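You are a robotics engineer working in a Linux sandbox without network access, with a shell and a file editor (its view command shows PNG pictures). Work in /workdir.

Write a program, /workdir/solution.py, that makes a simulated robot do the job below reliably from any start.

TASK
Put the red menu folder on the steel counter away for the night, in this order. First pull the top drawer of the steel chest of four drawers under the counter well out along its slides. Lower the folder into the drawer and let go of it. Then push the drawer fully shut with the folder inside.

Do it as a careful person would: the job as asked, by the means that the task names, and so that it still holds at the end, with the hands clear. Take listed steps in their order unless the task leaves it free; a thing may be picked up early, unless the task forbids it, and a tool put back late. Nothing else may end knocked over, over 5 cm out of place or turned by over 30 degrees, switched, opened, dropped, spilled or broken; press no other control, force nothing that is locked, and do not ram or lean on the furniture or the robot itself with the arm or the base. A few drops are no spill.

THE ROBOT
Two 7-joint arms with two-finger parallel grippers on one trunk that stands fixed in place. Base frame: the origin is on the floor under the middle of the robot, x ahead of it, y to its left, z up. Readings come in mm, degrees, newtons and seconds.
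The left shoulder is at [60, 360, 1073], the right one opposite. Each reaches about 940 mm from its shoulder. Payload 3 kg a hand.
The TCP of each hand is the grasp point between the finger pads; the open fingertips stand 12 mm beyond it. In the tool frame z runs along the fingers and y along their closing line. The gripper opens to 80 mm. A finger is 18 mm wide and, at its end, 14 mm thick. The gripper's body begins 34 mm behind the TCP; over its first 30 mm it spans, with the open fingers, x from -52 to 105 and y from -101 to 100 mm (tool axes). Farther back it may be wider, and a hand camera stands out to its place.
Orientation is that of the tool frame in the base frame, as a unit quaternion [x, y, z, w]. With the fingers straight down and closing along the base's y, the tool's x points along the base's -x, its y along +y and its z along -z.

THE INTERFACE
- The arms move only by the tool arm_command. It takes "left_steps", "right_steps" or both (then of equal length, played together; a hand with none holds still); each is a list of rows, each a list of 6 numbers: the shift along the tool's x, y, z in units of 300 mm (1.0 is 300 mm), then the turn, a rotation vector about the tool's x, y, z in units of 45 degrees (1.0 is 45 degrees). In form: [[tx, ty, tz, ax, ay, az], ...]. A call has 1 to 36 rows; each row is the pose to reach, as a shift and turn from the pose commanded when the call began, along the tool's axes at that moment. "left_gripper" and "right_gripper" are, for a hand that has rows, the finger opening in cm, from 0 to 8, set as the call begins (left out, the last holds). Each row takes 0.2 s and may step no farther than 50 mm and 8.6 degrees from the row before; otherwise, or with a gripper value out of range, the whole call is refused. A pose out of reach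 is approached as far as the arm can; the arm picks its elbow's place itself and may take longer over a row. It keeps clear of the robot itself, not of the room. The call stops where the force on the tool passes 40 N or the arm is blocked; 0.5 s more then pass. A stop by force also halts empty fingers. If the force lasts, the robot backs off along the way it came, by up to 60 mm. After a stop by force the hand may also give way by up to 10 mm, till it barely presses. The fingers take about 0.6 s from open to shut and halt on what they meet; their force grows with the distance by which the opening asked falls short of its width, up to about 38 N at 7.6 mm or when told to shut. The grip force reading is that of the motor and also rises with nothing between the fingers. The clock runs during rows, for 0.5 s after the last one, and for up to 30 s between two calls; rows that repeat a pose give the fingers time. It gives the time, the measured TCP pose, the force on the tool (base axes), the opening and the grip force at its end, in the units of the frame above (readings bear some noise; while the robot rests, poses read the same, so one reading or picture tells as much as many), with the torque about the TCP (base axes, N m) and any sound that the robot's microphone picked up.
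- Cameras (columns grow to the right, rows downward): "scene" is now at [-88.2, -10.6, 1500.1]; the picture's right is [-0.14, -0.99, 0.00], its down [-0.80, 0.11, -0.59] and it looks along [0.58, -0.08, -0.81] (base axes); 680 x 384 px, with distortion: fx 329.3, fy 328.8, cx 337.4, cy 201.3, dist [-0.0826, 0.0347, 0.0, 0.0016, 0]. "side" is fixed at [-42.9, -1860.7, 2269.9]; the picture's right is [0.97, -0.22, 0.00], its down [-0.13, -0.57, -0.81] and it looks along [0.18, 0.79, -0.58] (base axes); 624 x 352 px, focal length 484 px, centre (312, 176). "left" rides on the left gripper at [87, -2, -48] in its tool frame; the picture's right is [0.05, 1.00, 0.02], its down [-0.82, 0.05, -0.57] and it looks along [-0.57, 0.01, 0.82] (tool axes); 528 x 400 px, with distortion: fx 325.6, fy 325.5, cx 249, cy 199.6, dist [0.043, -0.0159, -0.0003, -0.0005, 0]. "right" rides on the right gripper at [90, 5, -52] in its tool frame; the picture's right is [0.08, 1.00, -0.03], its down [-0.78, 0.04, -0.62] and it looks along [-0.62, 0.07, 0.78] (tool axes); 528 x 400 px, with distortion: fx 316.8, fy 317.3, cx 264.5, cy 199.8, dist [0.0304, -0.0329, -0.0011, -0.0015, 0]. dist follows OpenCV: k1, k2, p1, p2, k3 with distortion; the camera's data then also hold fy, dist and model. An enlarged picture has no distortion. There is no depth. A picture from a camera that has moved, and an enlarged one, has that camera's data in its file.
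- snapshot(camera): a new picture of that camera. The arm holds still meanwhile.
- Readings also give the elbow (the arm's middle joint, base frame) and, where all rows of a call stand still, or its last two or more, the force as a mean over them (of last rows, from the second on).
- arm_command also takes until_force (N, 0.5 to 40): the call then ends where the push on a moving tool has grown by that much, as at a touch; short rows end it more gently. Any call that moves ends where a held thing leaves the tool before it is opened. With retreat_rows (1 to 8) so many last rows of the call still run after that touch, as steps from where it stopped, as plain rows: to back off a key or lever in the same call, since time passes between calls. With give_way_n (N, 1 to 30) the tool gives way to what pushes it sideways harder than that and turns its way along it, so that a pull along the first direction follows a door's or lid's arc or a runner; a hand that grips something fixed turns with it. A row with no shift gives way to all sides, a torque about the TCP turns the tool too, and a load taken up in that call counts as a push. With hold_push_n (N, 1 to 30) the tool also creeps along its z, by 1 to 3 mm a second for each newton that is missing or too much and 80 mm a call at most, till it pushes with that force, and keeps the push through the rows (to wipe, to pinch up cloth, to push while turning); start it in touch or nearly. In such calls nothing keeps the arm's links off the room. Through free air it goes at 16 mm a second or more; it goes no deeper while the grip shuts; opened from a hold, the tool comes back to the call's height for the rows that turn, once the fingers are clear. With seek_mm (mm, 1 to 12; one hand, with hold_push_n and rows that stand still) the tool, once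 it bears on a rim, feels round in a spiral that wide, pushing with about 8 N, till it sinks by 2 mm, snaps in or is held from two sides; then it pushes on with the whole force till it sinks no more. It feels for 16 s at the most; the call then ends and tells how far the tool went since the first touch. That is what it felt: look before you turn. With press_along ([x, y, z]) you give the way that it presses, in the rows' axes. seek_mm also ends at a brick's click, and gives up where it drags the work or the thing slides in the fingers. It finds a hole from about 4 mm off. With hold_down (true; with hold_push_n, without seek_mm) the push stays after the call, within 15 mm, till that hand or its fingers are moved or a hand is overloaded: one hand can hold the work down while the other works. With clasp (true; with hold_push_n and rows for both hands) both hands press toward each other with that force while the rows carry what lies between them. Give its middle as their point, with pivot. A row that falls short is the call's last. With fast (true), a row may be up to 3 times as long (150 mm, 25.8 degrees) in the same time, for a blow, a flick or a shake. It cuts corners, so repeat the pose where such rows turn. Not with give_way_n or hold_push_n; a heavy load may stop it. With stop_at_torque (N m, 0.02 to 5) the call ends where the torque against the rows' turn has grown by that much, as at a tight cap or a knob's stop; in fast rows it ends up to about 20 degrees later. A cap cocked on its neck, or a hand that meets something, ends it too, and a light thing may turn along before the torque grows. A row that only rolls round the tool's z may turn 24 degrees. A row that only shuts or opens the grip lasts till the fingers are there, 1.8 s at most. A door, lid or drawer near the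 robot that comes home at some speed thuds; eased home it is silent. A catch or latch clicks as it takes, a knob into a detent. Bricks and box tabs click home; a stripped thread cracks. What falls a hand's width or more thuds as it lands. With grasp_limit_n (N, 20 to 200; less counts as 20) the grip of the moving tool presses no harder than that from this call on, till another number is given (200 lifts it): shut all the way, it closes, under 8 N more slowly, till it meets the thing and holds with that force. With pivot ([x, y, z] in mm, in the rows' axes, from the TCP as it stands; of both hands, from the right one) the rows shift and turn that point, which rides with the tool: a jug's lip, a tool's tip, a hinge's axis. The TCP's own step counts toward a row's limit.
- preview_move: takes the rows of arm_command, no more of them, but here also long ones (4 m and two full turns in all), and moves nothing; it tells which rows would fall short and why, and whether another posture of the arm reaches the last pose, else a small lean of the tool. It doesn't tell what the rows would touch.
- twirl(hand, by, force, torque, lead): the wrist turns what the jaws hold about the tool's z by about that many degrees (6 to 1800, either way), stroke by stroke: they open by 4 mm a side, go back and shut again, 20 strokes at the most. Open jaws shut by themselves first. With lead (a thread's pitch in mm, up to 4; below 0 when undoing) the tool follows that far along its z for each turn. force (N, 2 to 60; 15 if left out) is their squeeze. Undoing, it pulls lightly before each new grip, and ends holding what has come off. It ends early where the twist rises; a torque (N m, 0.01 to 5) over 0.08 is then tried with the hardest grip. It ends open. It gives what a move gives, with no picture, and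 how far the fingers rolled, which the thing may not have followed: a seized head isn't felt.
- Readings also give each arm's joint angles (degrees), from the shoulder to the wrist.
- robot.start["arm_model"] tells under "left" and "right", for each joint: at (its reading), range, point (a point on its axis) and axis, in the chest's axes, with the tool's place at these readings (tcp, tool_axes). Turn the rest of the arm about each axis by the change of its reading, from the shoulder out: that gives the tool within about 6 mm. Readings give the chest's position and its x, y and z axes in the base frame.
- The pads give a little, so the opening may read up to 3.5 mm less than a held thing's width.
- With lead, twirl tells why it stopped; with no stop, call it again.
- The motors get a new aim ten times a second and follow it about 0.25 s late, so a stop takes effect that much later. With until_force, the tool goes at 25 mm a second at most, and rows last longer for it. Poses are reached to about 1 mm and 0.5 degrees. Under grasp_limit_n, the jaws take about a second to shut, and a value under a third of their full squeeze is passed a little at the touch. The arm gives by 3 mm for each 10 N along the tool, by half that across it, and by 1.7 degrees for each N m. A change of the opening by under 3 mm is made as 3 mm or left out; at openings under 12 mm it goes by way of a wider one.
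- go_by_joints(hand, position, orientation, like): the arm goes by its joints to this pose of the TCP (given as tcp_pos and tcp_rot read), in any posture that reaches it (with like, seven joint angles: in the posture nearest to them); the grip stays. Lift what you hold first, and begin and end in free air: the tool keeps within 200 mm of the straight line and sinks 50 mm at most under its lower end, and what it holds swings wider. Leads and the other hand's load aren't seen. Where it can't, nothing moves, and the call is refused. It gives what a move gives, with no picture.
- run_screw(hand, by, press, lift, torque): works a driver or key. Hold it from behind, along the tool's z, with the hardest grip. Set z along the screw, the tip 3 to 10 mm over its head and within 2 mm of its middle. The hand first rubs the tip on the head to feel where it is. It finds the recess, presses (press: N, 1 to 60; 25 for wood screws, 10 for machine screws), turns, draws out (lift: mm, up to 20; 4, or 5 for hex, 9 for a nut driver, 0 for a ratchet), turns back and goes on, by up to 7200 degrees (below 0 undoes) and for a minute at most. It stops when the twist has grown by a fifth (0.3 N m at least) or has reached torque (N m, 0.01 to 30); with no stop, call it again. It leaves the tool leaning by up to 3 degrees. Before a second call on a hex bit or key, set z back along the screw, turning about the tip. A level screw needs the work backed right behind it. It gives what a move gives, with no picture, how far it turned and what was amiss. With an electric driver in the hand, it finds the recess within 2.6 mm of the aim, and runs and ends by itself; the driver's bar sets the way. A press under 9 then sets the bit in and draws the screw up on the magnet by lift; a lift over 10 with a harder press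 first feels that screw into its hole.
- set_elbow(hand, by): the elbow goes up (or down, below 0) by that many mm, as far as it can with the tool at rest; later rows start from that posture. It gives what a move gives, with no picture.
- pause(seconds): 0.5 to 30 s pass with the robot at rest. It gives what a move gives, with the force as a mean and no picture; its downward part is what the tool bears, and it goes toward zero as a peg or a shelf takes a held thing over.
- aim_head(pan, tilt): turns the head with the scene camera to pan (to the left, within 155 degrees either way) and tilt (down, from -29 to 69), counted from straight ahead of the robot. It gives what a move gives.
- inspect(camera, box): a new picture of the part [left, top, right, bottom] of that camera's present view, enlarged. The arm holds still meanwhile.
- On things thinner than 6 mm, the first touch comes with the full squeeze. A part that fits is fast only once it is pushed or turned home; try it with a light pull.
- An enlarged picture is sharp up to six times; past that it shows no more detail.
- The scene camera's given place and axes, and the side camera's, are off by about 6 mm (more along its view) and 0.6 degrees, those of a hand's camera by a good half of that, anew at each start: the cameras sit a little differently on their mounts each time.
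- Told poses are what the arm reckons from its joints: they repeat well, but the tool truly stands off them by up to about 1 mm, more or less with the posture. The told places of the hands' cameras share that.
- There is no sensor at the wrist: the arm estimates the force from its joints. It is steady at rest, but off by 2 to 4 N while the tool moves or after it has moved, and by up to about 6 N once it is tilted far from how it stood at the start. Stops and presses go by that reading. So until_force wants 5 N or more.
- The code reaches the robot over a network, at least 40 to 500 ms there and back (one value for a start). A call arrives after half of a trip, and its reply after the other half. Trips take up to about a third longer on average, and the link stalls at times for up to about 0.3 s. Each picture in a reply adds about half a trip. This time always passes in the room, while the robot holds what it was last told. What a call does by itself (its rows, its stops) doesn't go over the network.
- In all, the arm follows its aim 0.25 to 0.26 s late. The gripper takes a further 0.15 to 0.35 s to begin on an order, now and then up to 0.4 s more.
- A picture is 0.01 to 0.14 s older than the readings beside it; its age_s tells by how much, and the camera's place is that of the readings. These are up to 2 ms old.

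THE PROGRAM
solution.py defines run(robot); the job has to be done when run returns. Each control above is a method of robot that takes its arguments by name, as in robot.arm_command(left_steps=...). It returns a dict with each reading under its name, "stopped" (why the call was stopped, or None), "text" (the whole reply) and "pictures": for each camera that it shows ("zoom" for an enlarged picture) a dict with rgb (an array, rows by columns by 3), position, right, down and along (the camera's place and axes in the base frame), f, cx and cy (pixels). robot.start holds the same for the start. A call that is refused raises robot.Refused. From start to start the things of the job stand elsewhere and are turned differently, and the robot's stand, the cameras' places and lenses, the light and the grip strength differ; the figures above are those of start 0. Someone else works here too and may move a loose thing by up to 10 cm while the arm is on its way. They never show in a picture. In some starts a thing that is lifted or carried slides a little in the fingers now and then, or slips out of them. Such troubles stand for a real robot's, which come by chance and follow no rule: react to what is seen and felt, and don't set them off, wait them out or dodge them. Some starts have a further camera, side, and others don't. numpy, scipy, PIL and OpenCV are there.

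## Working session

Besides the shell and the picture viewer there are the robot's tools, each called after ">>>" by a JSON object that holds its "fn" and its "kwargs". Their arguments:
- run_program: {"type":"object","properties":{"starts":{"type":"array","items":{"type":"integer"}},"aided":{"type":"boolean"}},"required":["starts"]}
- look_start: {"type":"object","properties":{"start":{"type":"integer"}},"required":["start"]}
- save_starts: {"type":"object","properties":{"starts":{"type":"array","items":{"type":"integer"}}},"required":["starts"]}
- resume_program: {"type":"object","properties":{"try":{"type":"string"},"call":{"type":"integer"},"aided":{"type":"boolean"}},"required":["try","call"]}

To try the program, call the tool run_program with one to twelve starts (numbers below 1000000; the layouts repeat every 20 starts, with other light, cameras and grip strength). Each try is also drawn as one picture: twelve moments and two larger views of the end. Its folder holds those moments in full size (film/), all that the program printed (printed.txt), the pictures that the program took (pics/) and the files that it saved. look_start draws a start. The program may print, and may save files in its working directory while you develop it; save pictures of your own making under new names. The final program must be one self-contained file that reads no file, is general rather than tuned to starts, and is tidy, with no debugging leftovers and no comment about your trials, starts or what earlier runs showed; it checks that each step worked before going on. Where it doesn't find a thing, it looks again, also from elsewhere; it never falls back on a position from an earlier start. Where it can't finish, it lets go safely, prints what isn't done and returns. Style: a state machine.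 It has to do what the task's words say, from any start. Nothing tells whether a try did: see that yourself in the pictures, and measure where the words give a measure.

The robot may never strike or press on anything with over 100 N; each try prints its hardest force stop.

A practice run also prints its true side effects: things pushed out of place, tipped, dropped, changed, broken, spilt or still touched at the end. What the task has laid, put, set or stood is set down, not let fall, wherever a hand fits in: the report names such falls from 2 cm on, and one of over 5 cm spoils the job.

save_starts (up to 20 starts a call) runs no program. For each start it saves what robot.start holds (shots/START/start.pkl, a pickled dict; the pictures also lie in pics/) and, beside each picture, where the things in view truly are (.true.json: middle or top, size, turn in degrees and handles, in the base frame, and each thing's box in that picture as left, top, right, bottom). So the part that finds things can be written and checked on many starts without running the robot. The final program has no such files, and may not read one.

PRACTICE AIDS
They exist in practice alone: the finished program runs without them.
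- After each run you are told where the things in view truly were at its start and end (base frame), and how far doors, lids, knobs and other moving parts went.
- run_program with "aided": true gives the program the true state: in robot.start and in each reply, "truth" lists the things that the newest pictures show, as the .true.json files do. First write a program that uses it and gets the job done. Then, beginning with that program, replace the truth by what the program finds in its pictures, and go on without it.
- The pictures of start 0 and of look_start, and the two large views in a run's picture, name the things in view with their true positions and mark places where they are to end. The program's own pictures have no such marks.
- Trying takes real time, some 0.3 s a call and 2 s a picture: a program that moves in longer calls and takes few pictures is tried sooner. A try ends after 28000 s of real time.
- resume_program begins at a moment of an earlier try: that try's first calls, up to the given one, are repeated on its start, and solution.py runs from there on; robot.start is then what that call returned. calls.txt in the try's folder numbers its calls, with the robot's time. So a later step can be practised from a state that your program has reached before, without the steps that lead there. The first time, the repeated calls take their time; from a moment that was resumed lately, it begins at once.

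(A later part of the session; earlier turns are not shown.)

```bash
cd /workdir; ls runs | tail -30; ls runs/024_start2; cat runs/024_start2/printed.txt; cat runs/024_start1/log.txt | cut -c1-230
```

```text
018_start9
019_start9
020_start0
021_start9
022_start9
023_start0
023_start1
023_start10
023_start2
023_start23
023_start4
024_start1
024_start2
024_start23
024_start29
024_start4
024_start6
025_start9
026_start9
027_start9
028_start9
029_start10
029_start2
029_start20
029_start29
029_start40
029_start43
029_start49
029_start6
030_start9
calls.txt
film
film.png
log.txt
pics
printed.txt
solution.py
Setback in lay_folder: the right hand was stopped: stopped in row 4 (right hand): the held thing left the tool; the commanded pose is now the measured one
STATE clear_view
    1 t3 L 11 [-350.   356.5  350.8] pitch 90 F [ 0.4 -1.2  0.9] w 79.9 q [ -7 -43 -10 135  -7  88 -14]    
    2 t6 R 13 [-378.7 -543.5  351.6] pitch 90 F [-1.3 -0.  -0.6] w 79.9 q [  9 -40 -13 132  -8  87  -1]    
STATE look_around
    3 aim_head {'pan': 0, 'tilt': 50}  folder [ 126.8 -100.8   10.4] yaw -0 tilt 0 size [277.0, 206.0, 21.0] drawer 0.0
    4 snapshot {'camera': 'scene'}  folder [ 126.8 -100.8   10.4] yaw -0 tilt 0 size [277.0, 206.0, 21.0] drawer 0.0
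  => frame err [-0.8  2.2 -8.6] yaw err -0.27 opening None
STATE measure_chest
    5 go_by_joints   folder [ 126.8 -100.8   10.4] yaw -0 tilt 0 size [277.0, 206.0, 21.0] drawer 0.0
    6 t14 R  3 [ -82.2 -117.7  121.4] pitch 55 F [-2.2 -0.6  0.9] w 79.9 q [-10  35  51 104 -75  41 -11] {'right_gripper': 8.0}   
    7 snapshot {'camera': 'right'}  folder [ 126.8 -100.8   10.4] yaw -0 tilt 0 size [277.0, 206.0, 21.0] drawer 0.0
  => from above: own frame [  -1.     1.  -132.6] true frame [  -1.8    3.2 -141.2]
    8 t18 R 10 [-116.   -40.3 -112.7] pitch 24 F [-2.8 -2.4  0. ] w 79.9 q [  25   62   29   91 -120   69   48]    
    9 snapshot {'camera': 'right'}  folder [ 126.8 -100.8   10.4] yaw -0 tilt 0 size [277.0, 206.0, 21.0] drawer 0.0
  => frame err [-2.8 -4.2 -3.2] yaw err 0.17 opening 0.17951097600201193
STATE open_drawer
   10 t20 R  6 [ -40.9   -4.3 -131.5] pitch 8 F [-1.8 -2.2 -0.6] w 45.9 q [  31   74   21   71 -142   63   52] {'right_gripper': 4.6}   D0.0
   11 t23 R  4 [  -6.4   -4.7 -135.3] pitch 8 F [-2.3 -2.   0.5] w 45.9 q [  31   80   20   59 -143   58   49] {'until_force': 15.0}   D0.0
   12 t24 R  3 [  -5.1   -4.6 -132. ] pitch 8 F [-2.6 -3.2  3.4] w 11.9 q [  31   80   20   59 -143   58   49] {'give_way_n': 3.0, 'right_gripper': 0.0}   D0.0
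   13 t26 R  6 [ -18.2   -4.6 -132.1] pitch 8 F [ 4.4 -1.4  2.6] w 11.9 q [  31   78   20   64 -142   60   51]    D13.1
   14 t30 R 15 [-208.5   -5.1 -128.6] pitch 32 F [ 1.  -0.8  4. ] w 11.9 q [  26   55   29  104 -125   58   50]    D202.5
   15 t33 R  3 [-208.6   -5.1 -128.6] pitch 32 F [ 0.  -2.2 -0.6] w 45.5 q [  26   55   29  104 -124   58   50] {'right_gripper': 4.6}   D202.6
   16 t35 R  8 [-292.5   -5.5  -32.5] pitch 41 F [-0.8 -1.1 -0.6] w 45.5 q [  22   36   38  120 -106   54   44]    D202.6
   17 t38 R 11 [-156.8   -4.   -26.8] pitch 90 F [-1.4 -2.3  0.2] w 63.7 q [  7  60  50  82 -50  61 -27] {'right_gripper': 6.4}   D202.6
   18 t41 R  6 [-157.    -4.5  -67. ] pitch 90 F [-0.5 -1.2  0.1] w 63.7 q [  9  63  48  81 -51  58 -26] {'until_force': 12.0}   D202.6
   19 t43 R  3 [-156.7   -4.5  -67.3] pitch 90 F [-0.3 -1.1  1. ] w 22.8 q [  9  63  48  81 -51  58 -26] {'right_gripper': 0.0}   D202.5
   20 t47 R 14 [-357.    -4.8  -67.3] pitch 90 F [-0.1  2.5  0.5] w 22.8 q [  4  48  52 117 -56  44  -3]    D402.7
   21 t49 R  3 [-357.    -4.9  -67.3] pitch 90 F [-0.4 -2.   0.5] w 63.7 q [  4  48  52 117 -56  44  -3] {'right_gripper': 6.4}   D402.7
   22 t52 R  9 [-186.1   -3.8  129.1] pitch 89 F [-1.7 -0.9 -0.5] w 63.7 q [  2  47  60  84 -41  74 -28]    D402.7
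   23 go_by_joints   folder [ 126.8 -100.8   10.4] yaw -0 tilt 0 size [277.0, 206.0, 21.0] drawer 402.7
   24 snapshot {'camera': 'scene'}  folder [ 126.8 -100.8   10.4] yaw -0 tilt 0 size [277.0, 206.0, 21.0] drawer 402.7
  => frame err [-2.8 -4.2  0.2] yaw err 0.17 opening 400.22063732733744
STATE find_folder
   25 snapshot {'camera': 'scene'}  folder [ 126.8 -100.8   10.4] yaw -0 tilt 0 size [277.0, 206.0, 21.0] drawer 402.7
   26 go_by_joints   folder [ 126.8 -100.8   10.4] yaw -0 tilt 0 size [277.0, 206.0, 21.0] drawer 402.7
   27 t63 R  5 [  -5.5 -104.1  269.6] pitch 50 F [-0.3 -1.2  0.3] w 79.9 q [  36   26   -4   84  -29   36 -133] {'right_gripper': 8.0}   
   28 snapshot {'camera': 'right'}  folder [ 126.8 -100.8   10.4] yaw -0 tilt 0 size [277.0, 206.0, 21.0] drawer 402.7
  => folder [ 135.  -106.2] yaw -0.1 size 286.0 202.4
STATE slide_folder
   29 t66 R  6 [  92.7 -145.2  112.4] pitch 63 F [-0.4 -1.4 -0.1] w 79.9 q [  25   56    3   54  -18   46 -148]    
   30 snapshot {'camera': 'right'}  folder [ 126.8 -100.8   10.4] yaw -0 tilt 0 size [277.0, 206.0, 21.0] drawer 402.7
   31 t69 R  2 [  91.8 -146.    46. ] pitch 63 F [-0.  -1.7 -0.1] w 79.9 q [  25   60    3   55  -19   41 -147]    
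   32 t72 R 13 [  91.5 -145.8   36.2] pitch 63 F [-1.3 -1.4  0.4] w 79.9 q [  25   61    3   55  -19   40 -146] {'until_force': 6.0} row 11 (right hand): the force on the tool changed by as much as was asked  
   33 t74 R  3 [  92.7 -145.7   36.2] pitch 63 F [-4.1 -2.7  8.8] w 79.9 q [  25   62    3   55  -19   40 -146] {'hold_push_n': 10.0}   
   34 t76 R 11 [  40.7 -149.3   36.1] pitch 63 F [ 0.7 -1.4  9.3] w 79.9 q [  26   49    1   78  -22   30 -140] {'hold_push_n': 10.0}   
   35 t78 R  3 [  39.4 -149.8  128.7] pitch 63 F [-1.4 -1.4 -0.7] w 79.9 q [  25   41    4   77  -21   39 -144]    
STATE find_folder
   36 t80 R  5 [ -40.9 -110.5  269.8] pitch 50 F [-2.1 -1.4 -0.5] w 79.9 q [  33   20    0   94  -33   34 -128] {'right_gripper': 8.0}   
   37 snapshot {'camera': 'right'}  folder [  75.4 -104.    10.4] yaw -0 tilt 0 size [277.0, 206.0, 21.0] drawer 402.7
  => folder [  77.7 -109.4] yaw -0.1 size 274.2 202.3
STATE take_folder
   38 t82 R  4 [-103.1 -109.3  270.4] pitch 70 F [-0.7 -1.2 -0.2] w 79.9 q [  30   16    7   92  -16   55 -141]    | in tool [ 78.  -4. 306.] tilt 0 foot 0 D402.7
   39 go_by_joints   folder [  75.4 -104.    10.4] yaw -0 tilt 0 size [277.0, 206.0, 21.0] drawer 402.7
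   40 t90 R  6 [ -88.8 -109.9   11.5] pitch -0 F [-2.5 -2.7  1.1] w 59.7 q [  21   43   22  112 -147   76   63] {'right_gripper': 6.0}   | in tool [ -6.   2. 164.] tilt 0 foot 0 D402.7
   41 t93 R  8 [ -31.  -109.6    9.7] pitch -0 F [-2.4 -3.8 -0.8] w 59.7 q [  20   49   20  101 -150   69   60] {'until_force': 8.0}   | in tool [ -5.  -1. 106.] tilt 0 foot 0 D402.7
   42 t95 R  3 [ -31.3 -109.2   10.4] pitch 0 F [-2.  -3.6  1.6] w 21.1 q [  20   48   21  101 -149   68   60] {'right_gripper': 0.0}   | in tool [ -5.  -0. 107.] tilt 0 foot 0 D402.7
STATE lower_folder
   43 t96 R  4 [ -30.9 -109.8   34.4] pitch 1 F [-2.4 -3.2 -2.9] w 21.1 q [  19   45   21  102 -148   67   59]    | in tool [ -5.   0. 107.] tilt 0 foot 22 D402.7
   44 t103 R 27 [-132.6 -109.6   74.4] pitch 89 F [-0.6 -0.9 -2.6] w 21.1 q [  6  35  35  96 -23  56 -46]    | in tool [ -4.  -0. 107.] tilt 89 foot -172 D402.7
   45 t109 R 31 [-131.6 -109.3   42.6] pitch 90 F [-0.6 -1.8 -1.9] w 21.1 q [  7  38  34  96 -24  54 -45] {'until_force': 6.0} row 25 (right hand): the force on the tool changed by as much as was asked  | in tool [ -5.  -0. 106.] 
STATE regrip_folder
   46 t110 R  3 [-132.4 -108.8   42.7] pitch 90 F [ 0.5 -1.   0.1] w 27.1 q [  7  38  33  95 -25  55 -45] {'right_gripper': 2.7}   | in tool [ -5.  -1. 107.] tilt 90 foot -203 D402.7
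   47 t112 R 30 [-132.  -109.2   40.2] pitch 90 F [ 0.4 -1.4 -0.6] w 27.1 q [  8  38  33  95 -25  54 -45] {'until_force': 6.0} row 5 (right hand): the force on the tool changed by as much as was asked;  | in tool [ -5.  -1. 105.] 
   48 t114 R  5 [-132.4 -109.1   71.8] pitch 90 F [-1.5 -0.6 -0.2] w 27.1 q [  7  35  34  95 -23  58 -46]    | in tool [ -6.  -1. 136.] tilt 90 foot -203 D402.7
   49 t116 R  3 [-132.4 -109.    72.3] pitch 90 F [-1.5 -0.5  0. ] w 20.8 q [  7  35  34  94 -23  58 -46] {'right_gripper': 0.0}   | in tool [ -6.  -0. 137.] tilt 90 foot -203 D402.7
  => folder [  77.7 -109.4] yaw -0.1 size 276.0 202.3
STATE lay_folder
   50 t119 R 11 [-124.3 -109.8   43.3] pitch 54 F [-0.6 -2.  -2.7] w 20.8 q [ 23  28  12 111 -72  22   2]    | in tool [ -5.  -0. 137.] tilt 53 foot -186 D402.7
   51 t124 R  9 [-122.2 -109.6  -66.7] pitch 27 F [-1.4 -2.3 -1.7] w 20.8 q [  35   42    4  108 -129   42   61] {'until_force': 15.0}   | in tool [ -6.  -0. 137.] tilt 27 foot -200 D402.7
   52 t127 R  3 [-121.4 -109.9  -66.7] pitch 27 F [-2.2 -2.2 -0.5] w 79.9 q [  35   42    4  108 -129   42   61] {'right_gripper': 8.0}   | in tool [ -5.  16. 136.] tilt 21 foot -203 D402.7
   53 t132 R 22 [-124.3 -109.1 -159.7] pitch 60 F [-0.2 -2.1 -0.4] w 79.5 q [ 24  55   9  96 -87  18  15]    | in tool [ -5. -82.  86.] tilt 0 foot -203 D402.7
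   54 t135 R 11 [-154.4 -109.  -159.6] pitch 60 F [-0.2 -0.8 -1. ] w 79.5 q [ 27  52   8 100 -91  19  22]    | in tool [  -5. -107.  101.] tilt 0 foot -203 D402.7
   55 t138 R  8 [-153.4 -110.4   90.7] pitch 70 F [-0.4 -1.1 -0.6] w 79.5 q [  6  24  33 113 -40  36 -29]    | in tool [ -5. -39. 315.] tilt 0 foot -203 D402.7
   56 go_by_joints   folder [ -10.8 -103.5 -192.6] yaw 1 tilt 0 size [277.0, 206.0, 21.0] drawer 402.7
STATE check_folder
   57 snapshot {'camera': 'scene'}  folder [ -10.8 -103.5 -192.6] yaw 1 tilt 0 size [277.0, 206.0, 21.0] drawer 402.7
STATE close_drawer
   58 go_by_joints   folder [ -10.8 -103.5 -192.6] yaw 1 tilt 0 size [277.0, 206.0, 21.0] drawer 402.7 opener [-149.  184.] 57
   59 t146 R  6 [-356.6   -4.7  -26.6] pitch 90 F [-0.9 -1.8  1.1] w 63.4 q [ 53  25   3 122  -2  33 -37] {'right_gripper': 6.4}   D402.7
   60 t148 R  6 [-356.3   -5.3  -68.7] pitch 90 F [-0.2 -1.   0.9] w 63.4 q [ 53  30   3 121  -3  29 -36] {'until_force': 12.0}   D402.7
   61 t150 R  3 [-356.2   -5.3  -68.5] pitch 90 F [ 0.5 -1.2  1.1] w 23.1 q [ 53  30   3 121  -3  29 -36] {'right_gripper': 0.0}   D402.0
   62 t154 R 14 [-156.9   -5.1  -68.3] pitch 90 F [-1.4  0.7 -0.1] w 23.1 q [ 42  50   2  84  -2  47 -50]    D202.7
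   63 t156 R  3 [-156.9   -5.5  -67.6] pitch 90 F [-0.2 -0.9  0.1] w 64.4 q [ 42  50   2  84  -2  46 -50] {'right_gripper': 6.4}   D203.1
   64 t158 R  6 [-187.    -4.2  129.6] pitch 90 F [-0.  -1.7 -1.1] w 64.4 q [ 44  29   2  88  -1  63 -48]    D203.1
   65 go_by_joints   folder [ 188.7 -103.5 -192.6] yaw 1 tilt 0 size [277.0, 206.0, 21.0] drawer 203.1
   66 t164 R  9 [-235.5   -4.7 -112.6] pitch 32 F [-2.1 -1.8  0.6] w 46.5 q [  34   48   22  108 -118   56   54] {'right_gripper': 4.6}   D203.1
   67 t166 R  4 [-205.3   -5.2 -131. ] pitch 32 F [-1.7 -2.2  0.5] w 46.5 q [  34   53   20  103 -121   54   53] {'until_force': 15.0}   D203.1
   68 t168 R  3 [-205.4   -4.9 -130.6] pitch 32 F [-2.  -2.3  0.5] w 11.6 q [  34   53   20  103 -121   54   53] {'give_way_n': 3.0, 'right_gripper': 0.0}   D203.1
   69 t172 R 15 [ -26.    -4.8 -132.4] pitch 8 F [-3.7 -0.8  0.1] w 11.6 q [  37   75   11   66 -135   57   55]    D23.6
   70 t176 R 23 [  -2.4   -4.9 -132.2] pitch 8 F [-2.9 -2.1 -0.2] w 11.6 q [  36   79   10   57 -135   54   52] {'until_force': 25.0} row 18 (right hand): the force on the tool changed by as much as was asked  D-0.0
   71 t178 R  6 [  -2.3   -4.8 -132.2] pitch 8 F [-28.8 -14.2   6.9] w 11.6 q [  36   80   10   57 -134   53   52] {'hold_push_n': 28.0}   D-0.0
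   72 t181 R  3 [  -2.3   -4.8 -132.3] pitch 8 F [-2.9 -2.1  0.1] w 45.5 q [  36   79   10   57 -134   54   52] {'right_gripper': 4.6}   D0.0
   73 t184 R  9 [-84.6  -4.6 -30.3] pitch 40 F [-2.5 -0.8 -0.3] w 45.5 q [  27   51   20   87 -101   37   24]    D0.0
STATE check_drawer
   74 t186 R  6 [ -83.2 -124.8  130. ] pitch 55 F [-1.4 -1.1 -1.5] w 79.9 q [  2  27  34 106 -62  32 -16] {'right_gripper': 8.0}   D0.0
   75 snapshot {'camera': 'right'}  folder [ 392.3 -103.9 -192.6] yaw 1 tilt 0 size [277.0, 206.0, 21.0] drawer 0.0
  => from above: own frame [  -2.     1.  -132.6] true frame [  -4.8   -3.2 -132.4]
   76 t188 R  3 [-151.8 -124.3  200.5] pitch 55 F [-0.6 -0.8 -0.2] w 79.9 q [ -2  10  40 117 -49  33 -22]    D0.0
   77 go_by_joints   folder [ 392.3 -103.9 -192.6] yaw 1 tilt 0 size [277.0, 206.0, 21.0] drawer 0.0
```

View /workdir/runs/024_start1/film.png

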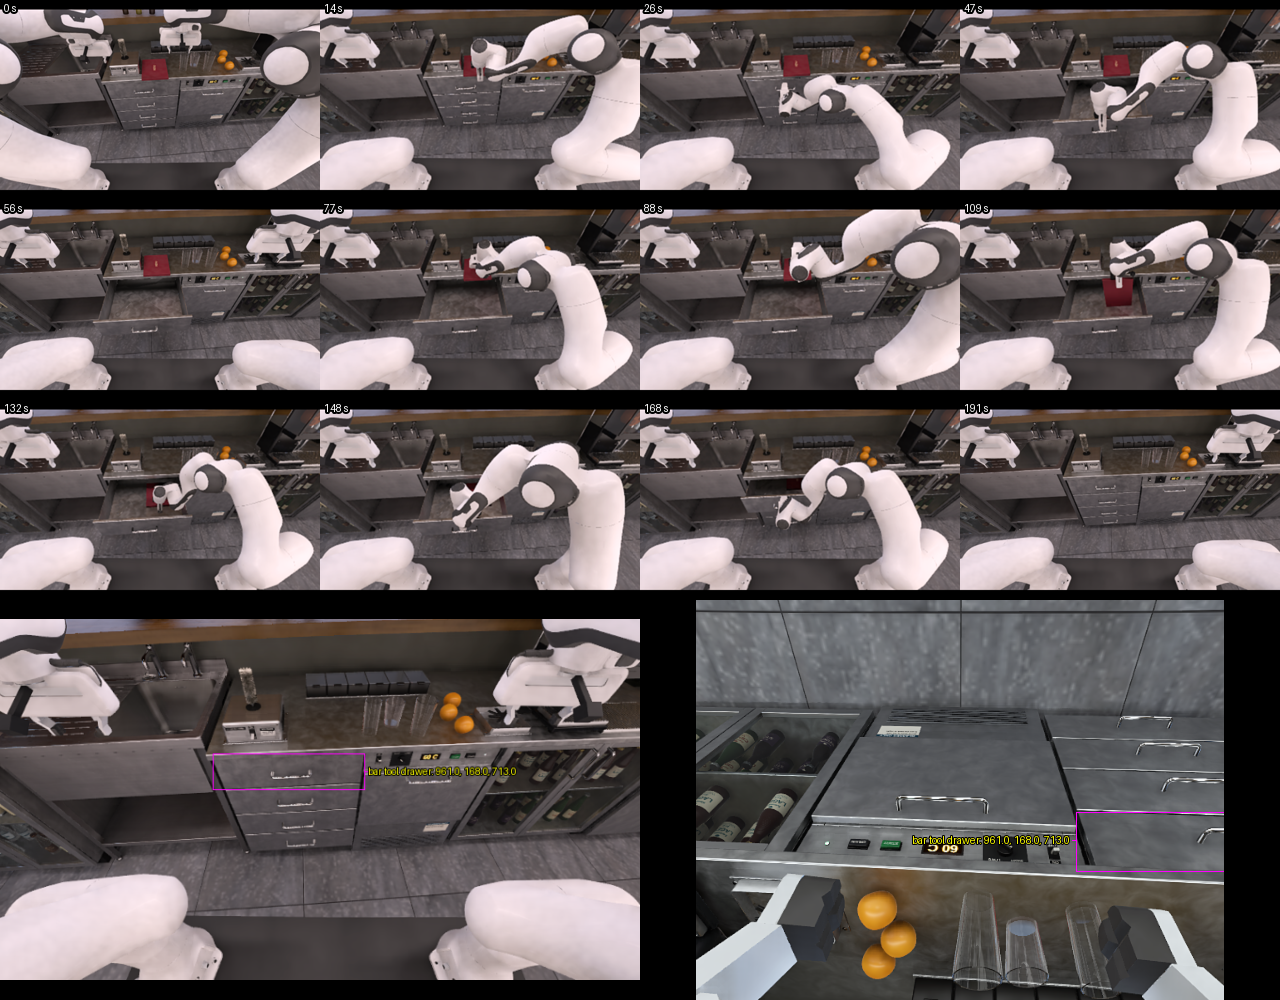

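```bash
cd /workdir; for r in 023_start2 023_start23 024_start2 024_start23 024_start29 025_start9 029_start2 029_start49 030_start9; do echo "== $r"; cat runs/$r/printed.txt | head -3 | cut -c1-200; tail -4 runs/$r/log.txt | cut -c1-260; done
```

```text
== 023_start2
Setback in lay_folder: the right hand was stopped: stopped in row 17 (right hand): the force on the tool passed its limit at 76 N (the readings are from after the stop); the commanded pose is now the 
   49 t105 R  3 [-129.1 -108.5   84.1] pitch 90 F [-1.8 -0.7 -1.2] w 20.4 q [ 46   5 -23 133   3  43 -71] {'right_gripper': 0.0}   | in tool [  1.  -0. 143.] tilt 90 foot -203 D398.0
  => folder [  86.5 -144.6] yaw -0.2 size 288.8 202.6
STATE lay_folder
   50 t109 R 18 [-116.1 -108.5  -14.1] pitch 39 F [-1.3  0.2 -0.5] w 20.4 q [  49   19  -25  136 -145   24   79]  row 17 (right hand): the force on the tool passed its limit at 76 N (the r  | in tool [  2.  -1. 145.] tilt 39 foot -203 D297.4
== 023_start23
Setback in lay_folder: the right hand was stopped: stopped in row 6 (right hand): the arm was blocked (hand on something outside); the commanded pose is now the measured one
STATE lay_folder
   51 t119 R 18 [-111.8 -106.2  -81.8] pitch 33 F [0.5 0.9 1.1] w 21.1 q [  24   31    5  130 -150   41   76]    | in tool [ -3.   0. 102.] tilt 33 foot -203 D327.6
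   52 t121 R  3 [-111.8 -106.5  -82. ] pitch 33 F [ 0.6  0.5 -0.9] w 79.9 q [  24   31    5  130 -150   42   76] {'right_gripper': 8.0}   | in tool [ -3.  16. 102.] tilt 25 foot -203 D327.6
   53 t123 R 19 [-115.6 -105.6 -101.9] pitch 34 F [-1.1  1.9  0.6] w 79.9 q [  24   34    5  129 -150   42   77]  row 6 (right hand): the arm was blocked (hand on something outside); the c  | in tool [-2.  3. 98.] tilt 19 foot -203 D328.6
== 024_start2
Setback in lay_folder: the right hand was stopped: stopped in row 4 (right hand): the held thing left the tool; the commanded pose is now the measured one
   49 t104 R  3 [-129.3 -110.3   84.6] pitch 90 F [ 0.2  0.3 -0.1] w 20.4 q [ 46   5 -24 133   3  43 -71] {'right_gripper': 0.0}   | in tool [ -0.   0. 142.] tilt 90 foot -203 D398.3
  => folder [  85.9 -144.3] yaw -0.3 size 288.5 202.4
STATE lay_folder
   50 t106 R 11 [-126.1 -109.1  100.8] pitch 79 F [-0.6 -0.1 -0.3] w 0.0 q [ 46   0 -24 139  -8  31 -63]  row 4 (right hand): the held thing left the tool; the commanded pose is no  | in tool [  6.  32. 156.] tilt 90 foot -203 D398.3
== 024_start23
Setback in lower_folder: the right hand was stopped: stopped in row 22 (right hand): the held thing left the tool; the commanded pose is now the measured one
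   43 t95 R  3 [ -19.1 -147.6   10.9] pitch -0 F [-0.7  0.8  4.4] w 21.1 q [  41   33  -16  129 -159   70   92] {'right_gripper': 0.0}   | in tool [-2.  1. 67.] tilt 0 foot 0 D398.0
STATE lower_folder
   44 t96 R  4 [ -19.5 -148.1   35. ] pitch 0 F [-1.2 -1.5 -1.3] w 21.1 q [  42   30  -17  131 -160   67   91]    | in tool [-1.  0. 67.] tilt 0 foot 22 D398.0
   45 t101 R 25 [-132.  -104.6   53.6] pitch 76 F [-0.2  0.3  1. ] w 0.0 q [ 40   9 -12 138  -8  21 -62]  row 22 (right hand): the held thing left the tool; the commanded pose is n ['heard: thud'] | in tool [ -2.  95. 225.] tilt 2 foot -203 D399.0
== 024_start29
Setback in slide_folder: the right hand was stopped: stopped in row 1 (right hand): the force on the tool passed its limit at 40 N (the readings are from after the stop); the commanded pose is now the
   30 snapshot {'camera': 'right'}  folder [ 212.1 -134.7   11.4] yaw 15 tilt 0 size [279.0, 206.0, 22.0] drawer 356.8
   31 t60 R  2 [ 184.2 -155.6   43.8] pitch 84 F [ 1.8  1.6 -0.3] w 79.8 q [-127  -31  136  115   25   40 -150]    
   32 t63 R 14 [ 184.2 -154.9   35.4] pitch 84 F [0.3 1.7 0.2] w 79.8 q [-127  -32  137  115   26   40 -150] {'until_force': 6.0} row 10 (right hand): the force on the tool changed by as much as was asked  
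   33 t64 R  3 [ 184.2 -155.    35.4] pitch 84 F [ 1.1  2.4 -0.9] w 79.8 q [-127  -32  137  115   26   40 -150] {'hold_push_n': 10.0} row 1 (right hand): the force on the tool passed its limit at 40 N (the re  
== 025_start9
the right hand was stopped: stopped in row 35 (right hand): the held thing left the tool; the commanded pose is now the measured one
   13 t164 R  9 [-201.5  -39.4  279.6] pitch 60 F [-0.7 -1.  -1.6] w 21.8 q [ 20  15  43  95 -39  84  23]    | in tool [ -1.   0. 121.] tilt 60 foot 47 D360.9
   14 t172 R 36 [-257.5 -108.9  294.2] pitch 39 F [-2.2 -1.1 -2.8] w 21.8 q [ 32  10  43 103 -50  99  34]    | in tool [ -0.   1. 120.] tilt 39 foot 121 D360.9
   13 t164 R  9 [-201.5  -39.4  279.6] pitch 60 F [-0.7 -1.  -1.6] w 21.8 q [ 20  15  43  95 -39  84  23]    | in tool [ -1.   0. 121.] tilt 60 foot 47 D360.9
   14 t172 R 36 [-257.5 -108.9  294.2] pitch 39 F [-2.2 -1.1 -2.8] w 21.8 q [ 32  10  43 103 -50  99  34]    | in tool [ -0.   1. 120.] tilt 39 foot 121 D360.9
   15 t174 R  6 [-199.5  -39.1  279.3] pitch 60 F [-0.4 -1.5 -3. ] w 21.8 q [ 20  15  42  95 -40  84  23]    | in tool [ -0.   1. 121.] tilt 60 foot 48 D360.9
   16 t182 R 36 [-265.9 -119.1  297.7] pitch 36 F [-1.6 -0.2 -0.8] w 0.0 q [ 33   9  43 104 -52 100  35]  row 35 (right hand): the held thing left the tool; the commanded pose is n ['heard: thud'] | in tool [ 77. 219. 201.] tilt 44 foot -106 D358.6
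== 029_start2
grip 29.9 20.4
held for 7.599999999999994
Setback in _stress: the right hand was stopped: stopped in row 18 (right hand): the held thing left the tool; the commanded pose is now the measured one
   53 pause {'seconds': 0.5}  folder [  84.8 -144.9   33.4] yaw -1 tilt 0 size [289.0, 206.0, 21.0] drawer 398.3 opener [-122.  227.] -79
   54 t101 R 10 [-187.2 -142.9  161.4] pitch 30 F [ 0.3  1.9 -2.2] w 20.4 g 29.7 q [  22  -22   -1  157 -125   23   48]    | in tool [ -0.   0. 113.] tilt 30 foot 25 D398.3
   55 t104 R 24 [-238.9 -122.8  193.5] pitch 40 F [0.3 2.4 1.2] w 0.0 g 23.0 q [ 17 -36   4 165 -79  13   4]  row 18 (right hand): the held thing left the tool; the commanded pose is n ['heard: thud'] | in tool [-146.  166.  255.] tilt 68 foot -202 D402.7
   56 pause {'seconds': 0.5}  folder [-157.3  -11.5 -192.6] yaw -28 tilt 0 size [289.0, 206.0, 21.0] drawer 402.5
== 029_start49
grip 45.2 21.8
held for 29.099999999999994
Setback in _stress: the right hand was stopped: stopped in row 21 (right hand): the held thing left the tool; the commanded pose is now the measured one
   47 t118 R 28 [-175.   -74.1  177.4] pitch 65 F [-0.2  0.9 -3. ] w 21.8 g 44.7 q [ 17  10  38 114 -34  66  24]    | in tool [ -3.   0. 107.] tilt 65 foot -52 D358.5
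   48 t125 R 28 [-175.   -75.   176.7] pitch 65 F [-0.5  0.8 -4. ] w 21.8 g 45.1 q [ 19  10  36 114 -34  66  24]    | in tool [ -3.   0. 107.] tilt 65 foot -52 D358.5
   49 t130 R 28 [-241.1 -123.   192. ] pitch 42 F [ 0.6  2.2 -1.6] w 0.0 g 30.0 q [ 31  10  39 115 -50  85  41]  row 21 (right hand): the held thing left the tool; the commanded pose is n ['heard: thud'] | in tool [ -3. 220. 316.] tilt 2 foot -200 D356.5
   50 pause {'seconds': 0.5}  folder [-150.4 -122.9 -191.6] yaw 2 tilt 0 size [279.0, 206.0, 22.0] drawer 356.4
== 030_start9
the right hand was stopped: stopped in row 17 (right hand): the held thing left the tool; the commanded pose is now the measured one
    3 t98 R  1 [ -33.3 -142.4   15.2] pitch 1 F [-3.1 -0.4 -2.8] w 21.8 g 23.1 q [ 33  37  21 123 -94 101  68]    | in tool [  0.   0. 112.] tilt 1 foot 0 D360.9
    4 t104 R 23 [  30.1 -133.1  255.3] pitch 87 F [-1.3 -1.4 -1.4] w 21.8 g 22.8 q [  9   0  16 113  -3  66 -21]    | in tool [ -1.   0. 115.] tilt 87 foot 0 D360.9
    3 t98 R  1 [ -33.3 -142.4   15.2] pitch 1 F [-3.1 -0.4 -2.8] w 21.8 g 23.1 q [ 33  37  21 123 -94 101  68]    | in tool [  0.   0. 112.] tilt 1 foot 0 D360.9
    4 t104 R 23 [  30.1 -133.1  255.3] pitch 87 F [-1.3 -1.4 -1.4] w 21.8 g 22.8 q [  9   0  16 113  -3  66 -21]    | in tool [ -1.   0. 115.] tilt 87 foot 0 D360.9
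rim
    5 t108 R 22 [-120.9 -113.5  258.2] pitch 89 F [-0.3 -1.3  0.5] w 0.0 g 18.5 q [ 16  -3  24 116   2  67  -8]  row 17 (right hand): the held thing left the tool; the commanded pose is n ['heard: thud'] | in tool [-22. -11. 300.] tilt 93 foot -202 D361.0
```

```bash
cd /workdir; for r in $(ls runs); do g=$(grep -h "^GRIP_DEPTH" runs/$r/solution.py | cut -c1-22); [ -n "$g" ] && echo "$r | $g | $(head -1 runs/$r/printed.txt | cut -c1-150)"; done
```

```text
009_start0 | GRIP_DEPTH = 28.0      | STATE look_around
010_start0 | GRIP_DEPTH = 28.0      | STATE look_around
011_start0 | GRIP_DEPTH = 28.0      | STATE look_around
012_start0 | GRIP_DEPTH = 28.0      | Setback in open_drawer: the fingers missed the handle
012_start5 | GRIP_DEPTH = 28.0      | Setback in open_drawer: the fingers missed the handle
012_start9 | GRIP_DEPTH = 28.0      | Traceback (most recent call last):
013_start0 | GRIP_DEPTH = 28.0      | Setback in regrip_folder: the right hand was stopped: stopped in row 4 (right hand): the held thing left the tool; the commanded pose is now the measu
013_start3 | GRIP_DEPTH = 28.0      | Setback in lower_folder: the right hand was stopped: stopped in row 21 (right hand): the held thing left the tool; the commanded pose is now the measu
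013_start5 | GRIP_DEPTH = 28.0      | Setback in regrip_folder: the right hand was stopped: stopped in row 3 (right hand): the held thing left the tool; the commanded pose is now the measu
013_start9 | GRIP_DEPTH = 28.0      | Setback in lower_folder: the right hand was stopped: stopped in row 20 (right hand): the held thing left the tool; the commanded pose is now the measu
014_start9 | GRIP_DEPTH = 28.0      | the right hand was stopped: stopped in row 2 (right hand): the held thing left the tool; the commanded pose is now the measured one
015_start9 | GRIP_DEPTH = 28.0      |     1 t103 R 12 [-276.1 -134.9  168.2] pitch 30 F [-1.4 -1.2 -3.8] w 21.8 q [ 37  20  42 112 -58  99  51]    | in tool [  0.   0. 106.] tilt 30 foot 3
016_start9 | GRIP_DEPTH = 28.0      |     1 t106 R 27 [-143.4  -39.9   66. ] pitch 74 F [-1.1 -1.7 -0.5] w 21.8 q [ 10  27  40 111 -42  55  26]    | in tool [ -0.   0. 106.] tilt 74 foot -
017_start9 | GRIP_DEPTH = 28.0      |    19 t124 R  1 [-151.   -39.7  109.5] pitch 68 F [-0.9 -1.4 -2.8] w 21.8 q [ 16  22  36 110 -40  60  26]    | in tool [ -0.   0. 106.] tilt 69 foot -
018_start9 | GRIP_DEPTH = 28.0      | the right hand was stopped: stopped in row 11 (right hand): the held thing left the tool; the commanded pose is now the measured one
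019_start9 | GRIP_DEPTH = 28.0      | the right hand was stopped: stopped in row 13 (right hand): the held thing left the tool; the commanded pose is now the measured one
020_start0 | GRIP_DEPTH = 28.0      |    37 t255 R 19 [-139.4   -9.8   84.6] pitch 74 F [-0.7  1.1 -1.2] w 20.5 q [-12  24  58 123 -49  41 -16]    | in tool [ -3.   1. 119.] tilt 75 foot -
021_start9 | GRIP_DEPTH = 28.0      | the right hand was stopped: stopped in row 19 (right hand): the held thing left the tool; the commanded pose is now the measured one
022_start9 | GRIP_DEPTH = 28.0      | the right hand was stopped: stopped in row 20 (right hand): the held thing left the tool; the commanded pose is now the measured one
023_start0 | GRIP_DEPTH = 28.0      | 
023_start1 | GRIP_DEPTH = 28.0      | Setback in open_drawer: the fingers missed the handle
023_start10 | GRIP_DEPTH = 28.0      | Setback in close_drawer: the right hand fell short of its goal
023_start2 | GRIP_DEPTH = 28.0      | Setback in lay_folder: the right hand was stopped: stopped in row 17 (right hand): the force on the tool passed its limit at 76 N (the readings are fr
023_start23 | GRIP_DEPTH = 28.0      | Setback in lay_folder: the right hand was stopped: stopped in row 6 (right hand): the arm was blocked (hand on something outside); the commanded pose 
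023_start4 | GRIP_DEPTH = 28.0      | Setback in open_drawer: the fingers missed the handle
024_start1 | GRIP_DEPTH = 28.0      | 
024_start2 | GRIP_DEPTH = 28.0      | Setback in lay_folder: the right hand was stopped: stopped in row 4 (right hand): the held thing left the tool; the commanded pose is now the measured
024_start23 | GRIP_DEPTH = 28.0      | Setback in lower_folder: the right hand was stopped: stopped in row 22 (right hand): the held thing left the tool; the commanded pose is now the measu
024_start29 | GRIP_DEPTH = 28.0      | Setback in slide_folder: the right hand was stopped: stopped in row 1 (right hand): the force on the tool passed its limit at 40 N (the readings are f
024_start4 | GRIP_DEPTH = 28.0      | 
024_start6 | GRIP_DEPTH = 28.0      | 
025_start9 | GRIP_DEPTH = 28.0      | the right hand was stopped: stopped in row 35 (right hand): the held thing left the tool; the commanded pose is now the measured one
026_start9 | GRIP_DEPTH = 28.0      | the right hand was stopped: stopped in row 10 (right hand): the held thing left the tool; the commanded pose is now the measured one
027_start9 | GRIP_DEPTH = 28.0      | the right hand was stopped: stopped in row 9 (right hand): the held thing left the tool; the commanded pose is now the measured one
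028_start9 | GRIP_DEPTH = 28.0      | the right hand was stopped: stopped in row 31 (right hand): the held thing left the tool; the commanded pose is now the measured one
029_start10 | GRIP_DEPTH = 28.0      | grip 36.0 21.6
029_start2 | GRIP_DEPTH = 28.0      | grip 29.9 20.4
029_start20 | GRIP_DEPTH = 28.0      | grip 36.8 20.4
029_start29 | GRIP_DEPTH = 28.0      | grip 39.7 22.0
029_start40 | GRIP_DEPTH = 28.0      | grip 22.2 20.3
029_start43 | GRIP_DEPTH = 28.0      | grip 36.9 21.2
029_start49 | GRIP_DEPTH = 28.0      | grip 45.2 21.8
029_start6 | GRIP_DEPTH = 28.0      | grip 41.1 21.0
030_start9 | GRIP_DEPTH = 28.0      | the right hand was stopped: stopped in row 17 (right hand): the held thing left the tool; the commanded pose is now the measured one
```

```bash
cd /workdir; ls dev; ls runs | head -40 | tr '\n' ' '
```

```text
a1.py
a2.py
a3.py
a4.py
a5.py
a6.py
a7.py
a8.py
base.py
build.sh
common.py
e1.py
e2.py
e3.py
e4.py
e5.py
e6.py
final.py
kin.py
mont.py
p_arm.py
p_debug.py
p_job.py
p_vision.py
p_vision_old.py
t1.py
x1.sh
x2.sh
002_start0 004_start0 005_start0 006_start0 007_start0 008_start3 009_start0 010_start0 011_start0 012_start0 012_start5 012_start9 013_start0 013_start3 013_start5 013_start9 014_start9 015_start9 016_start9 017_start9 018_start9 019_start9 020_start0 021_start9 022_start9 023_start0 023_start1 023_start10 023_start2 023_start23 023_start4 024_start1 024_start2 024_start23 024_start29 024_start4 024_start6 025_start9 026_start9 027_start9 
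```

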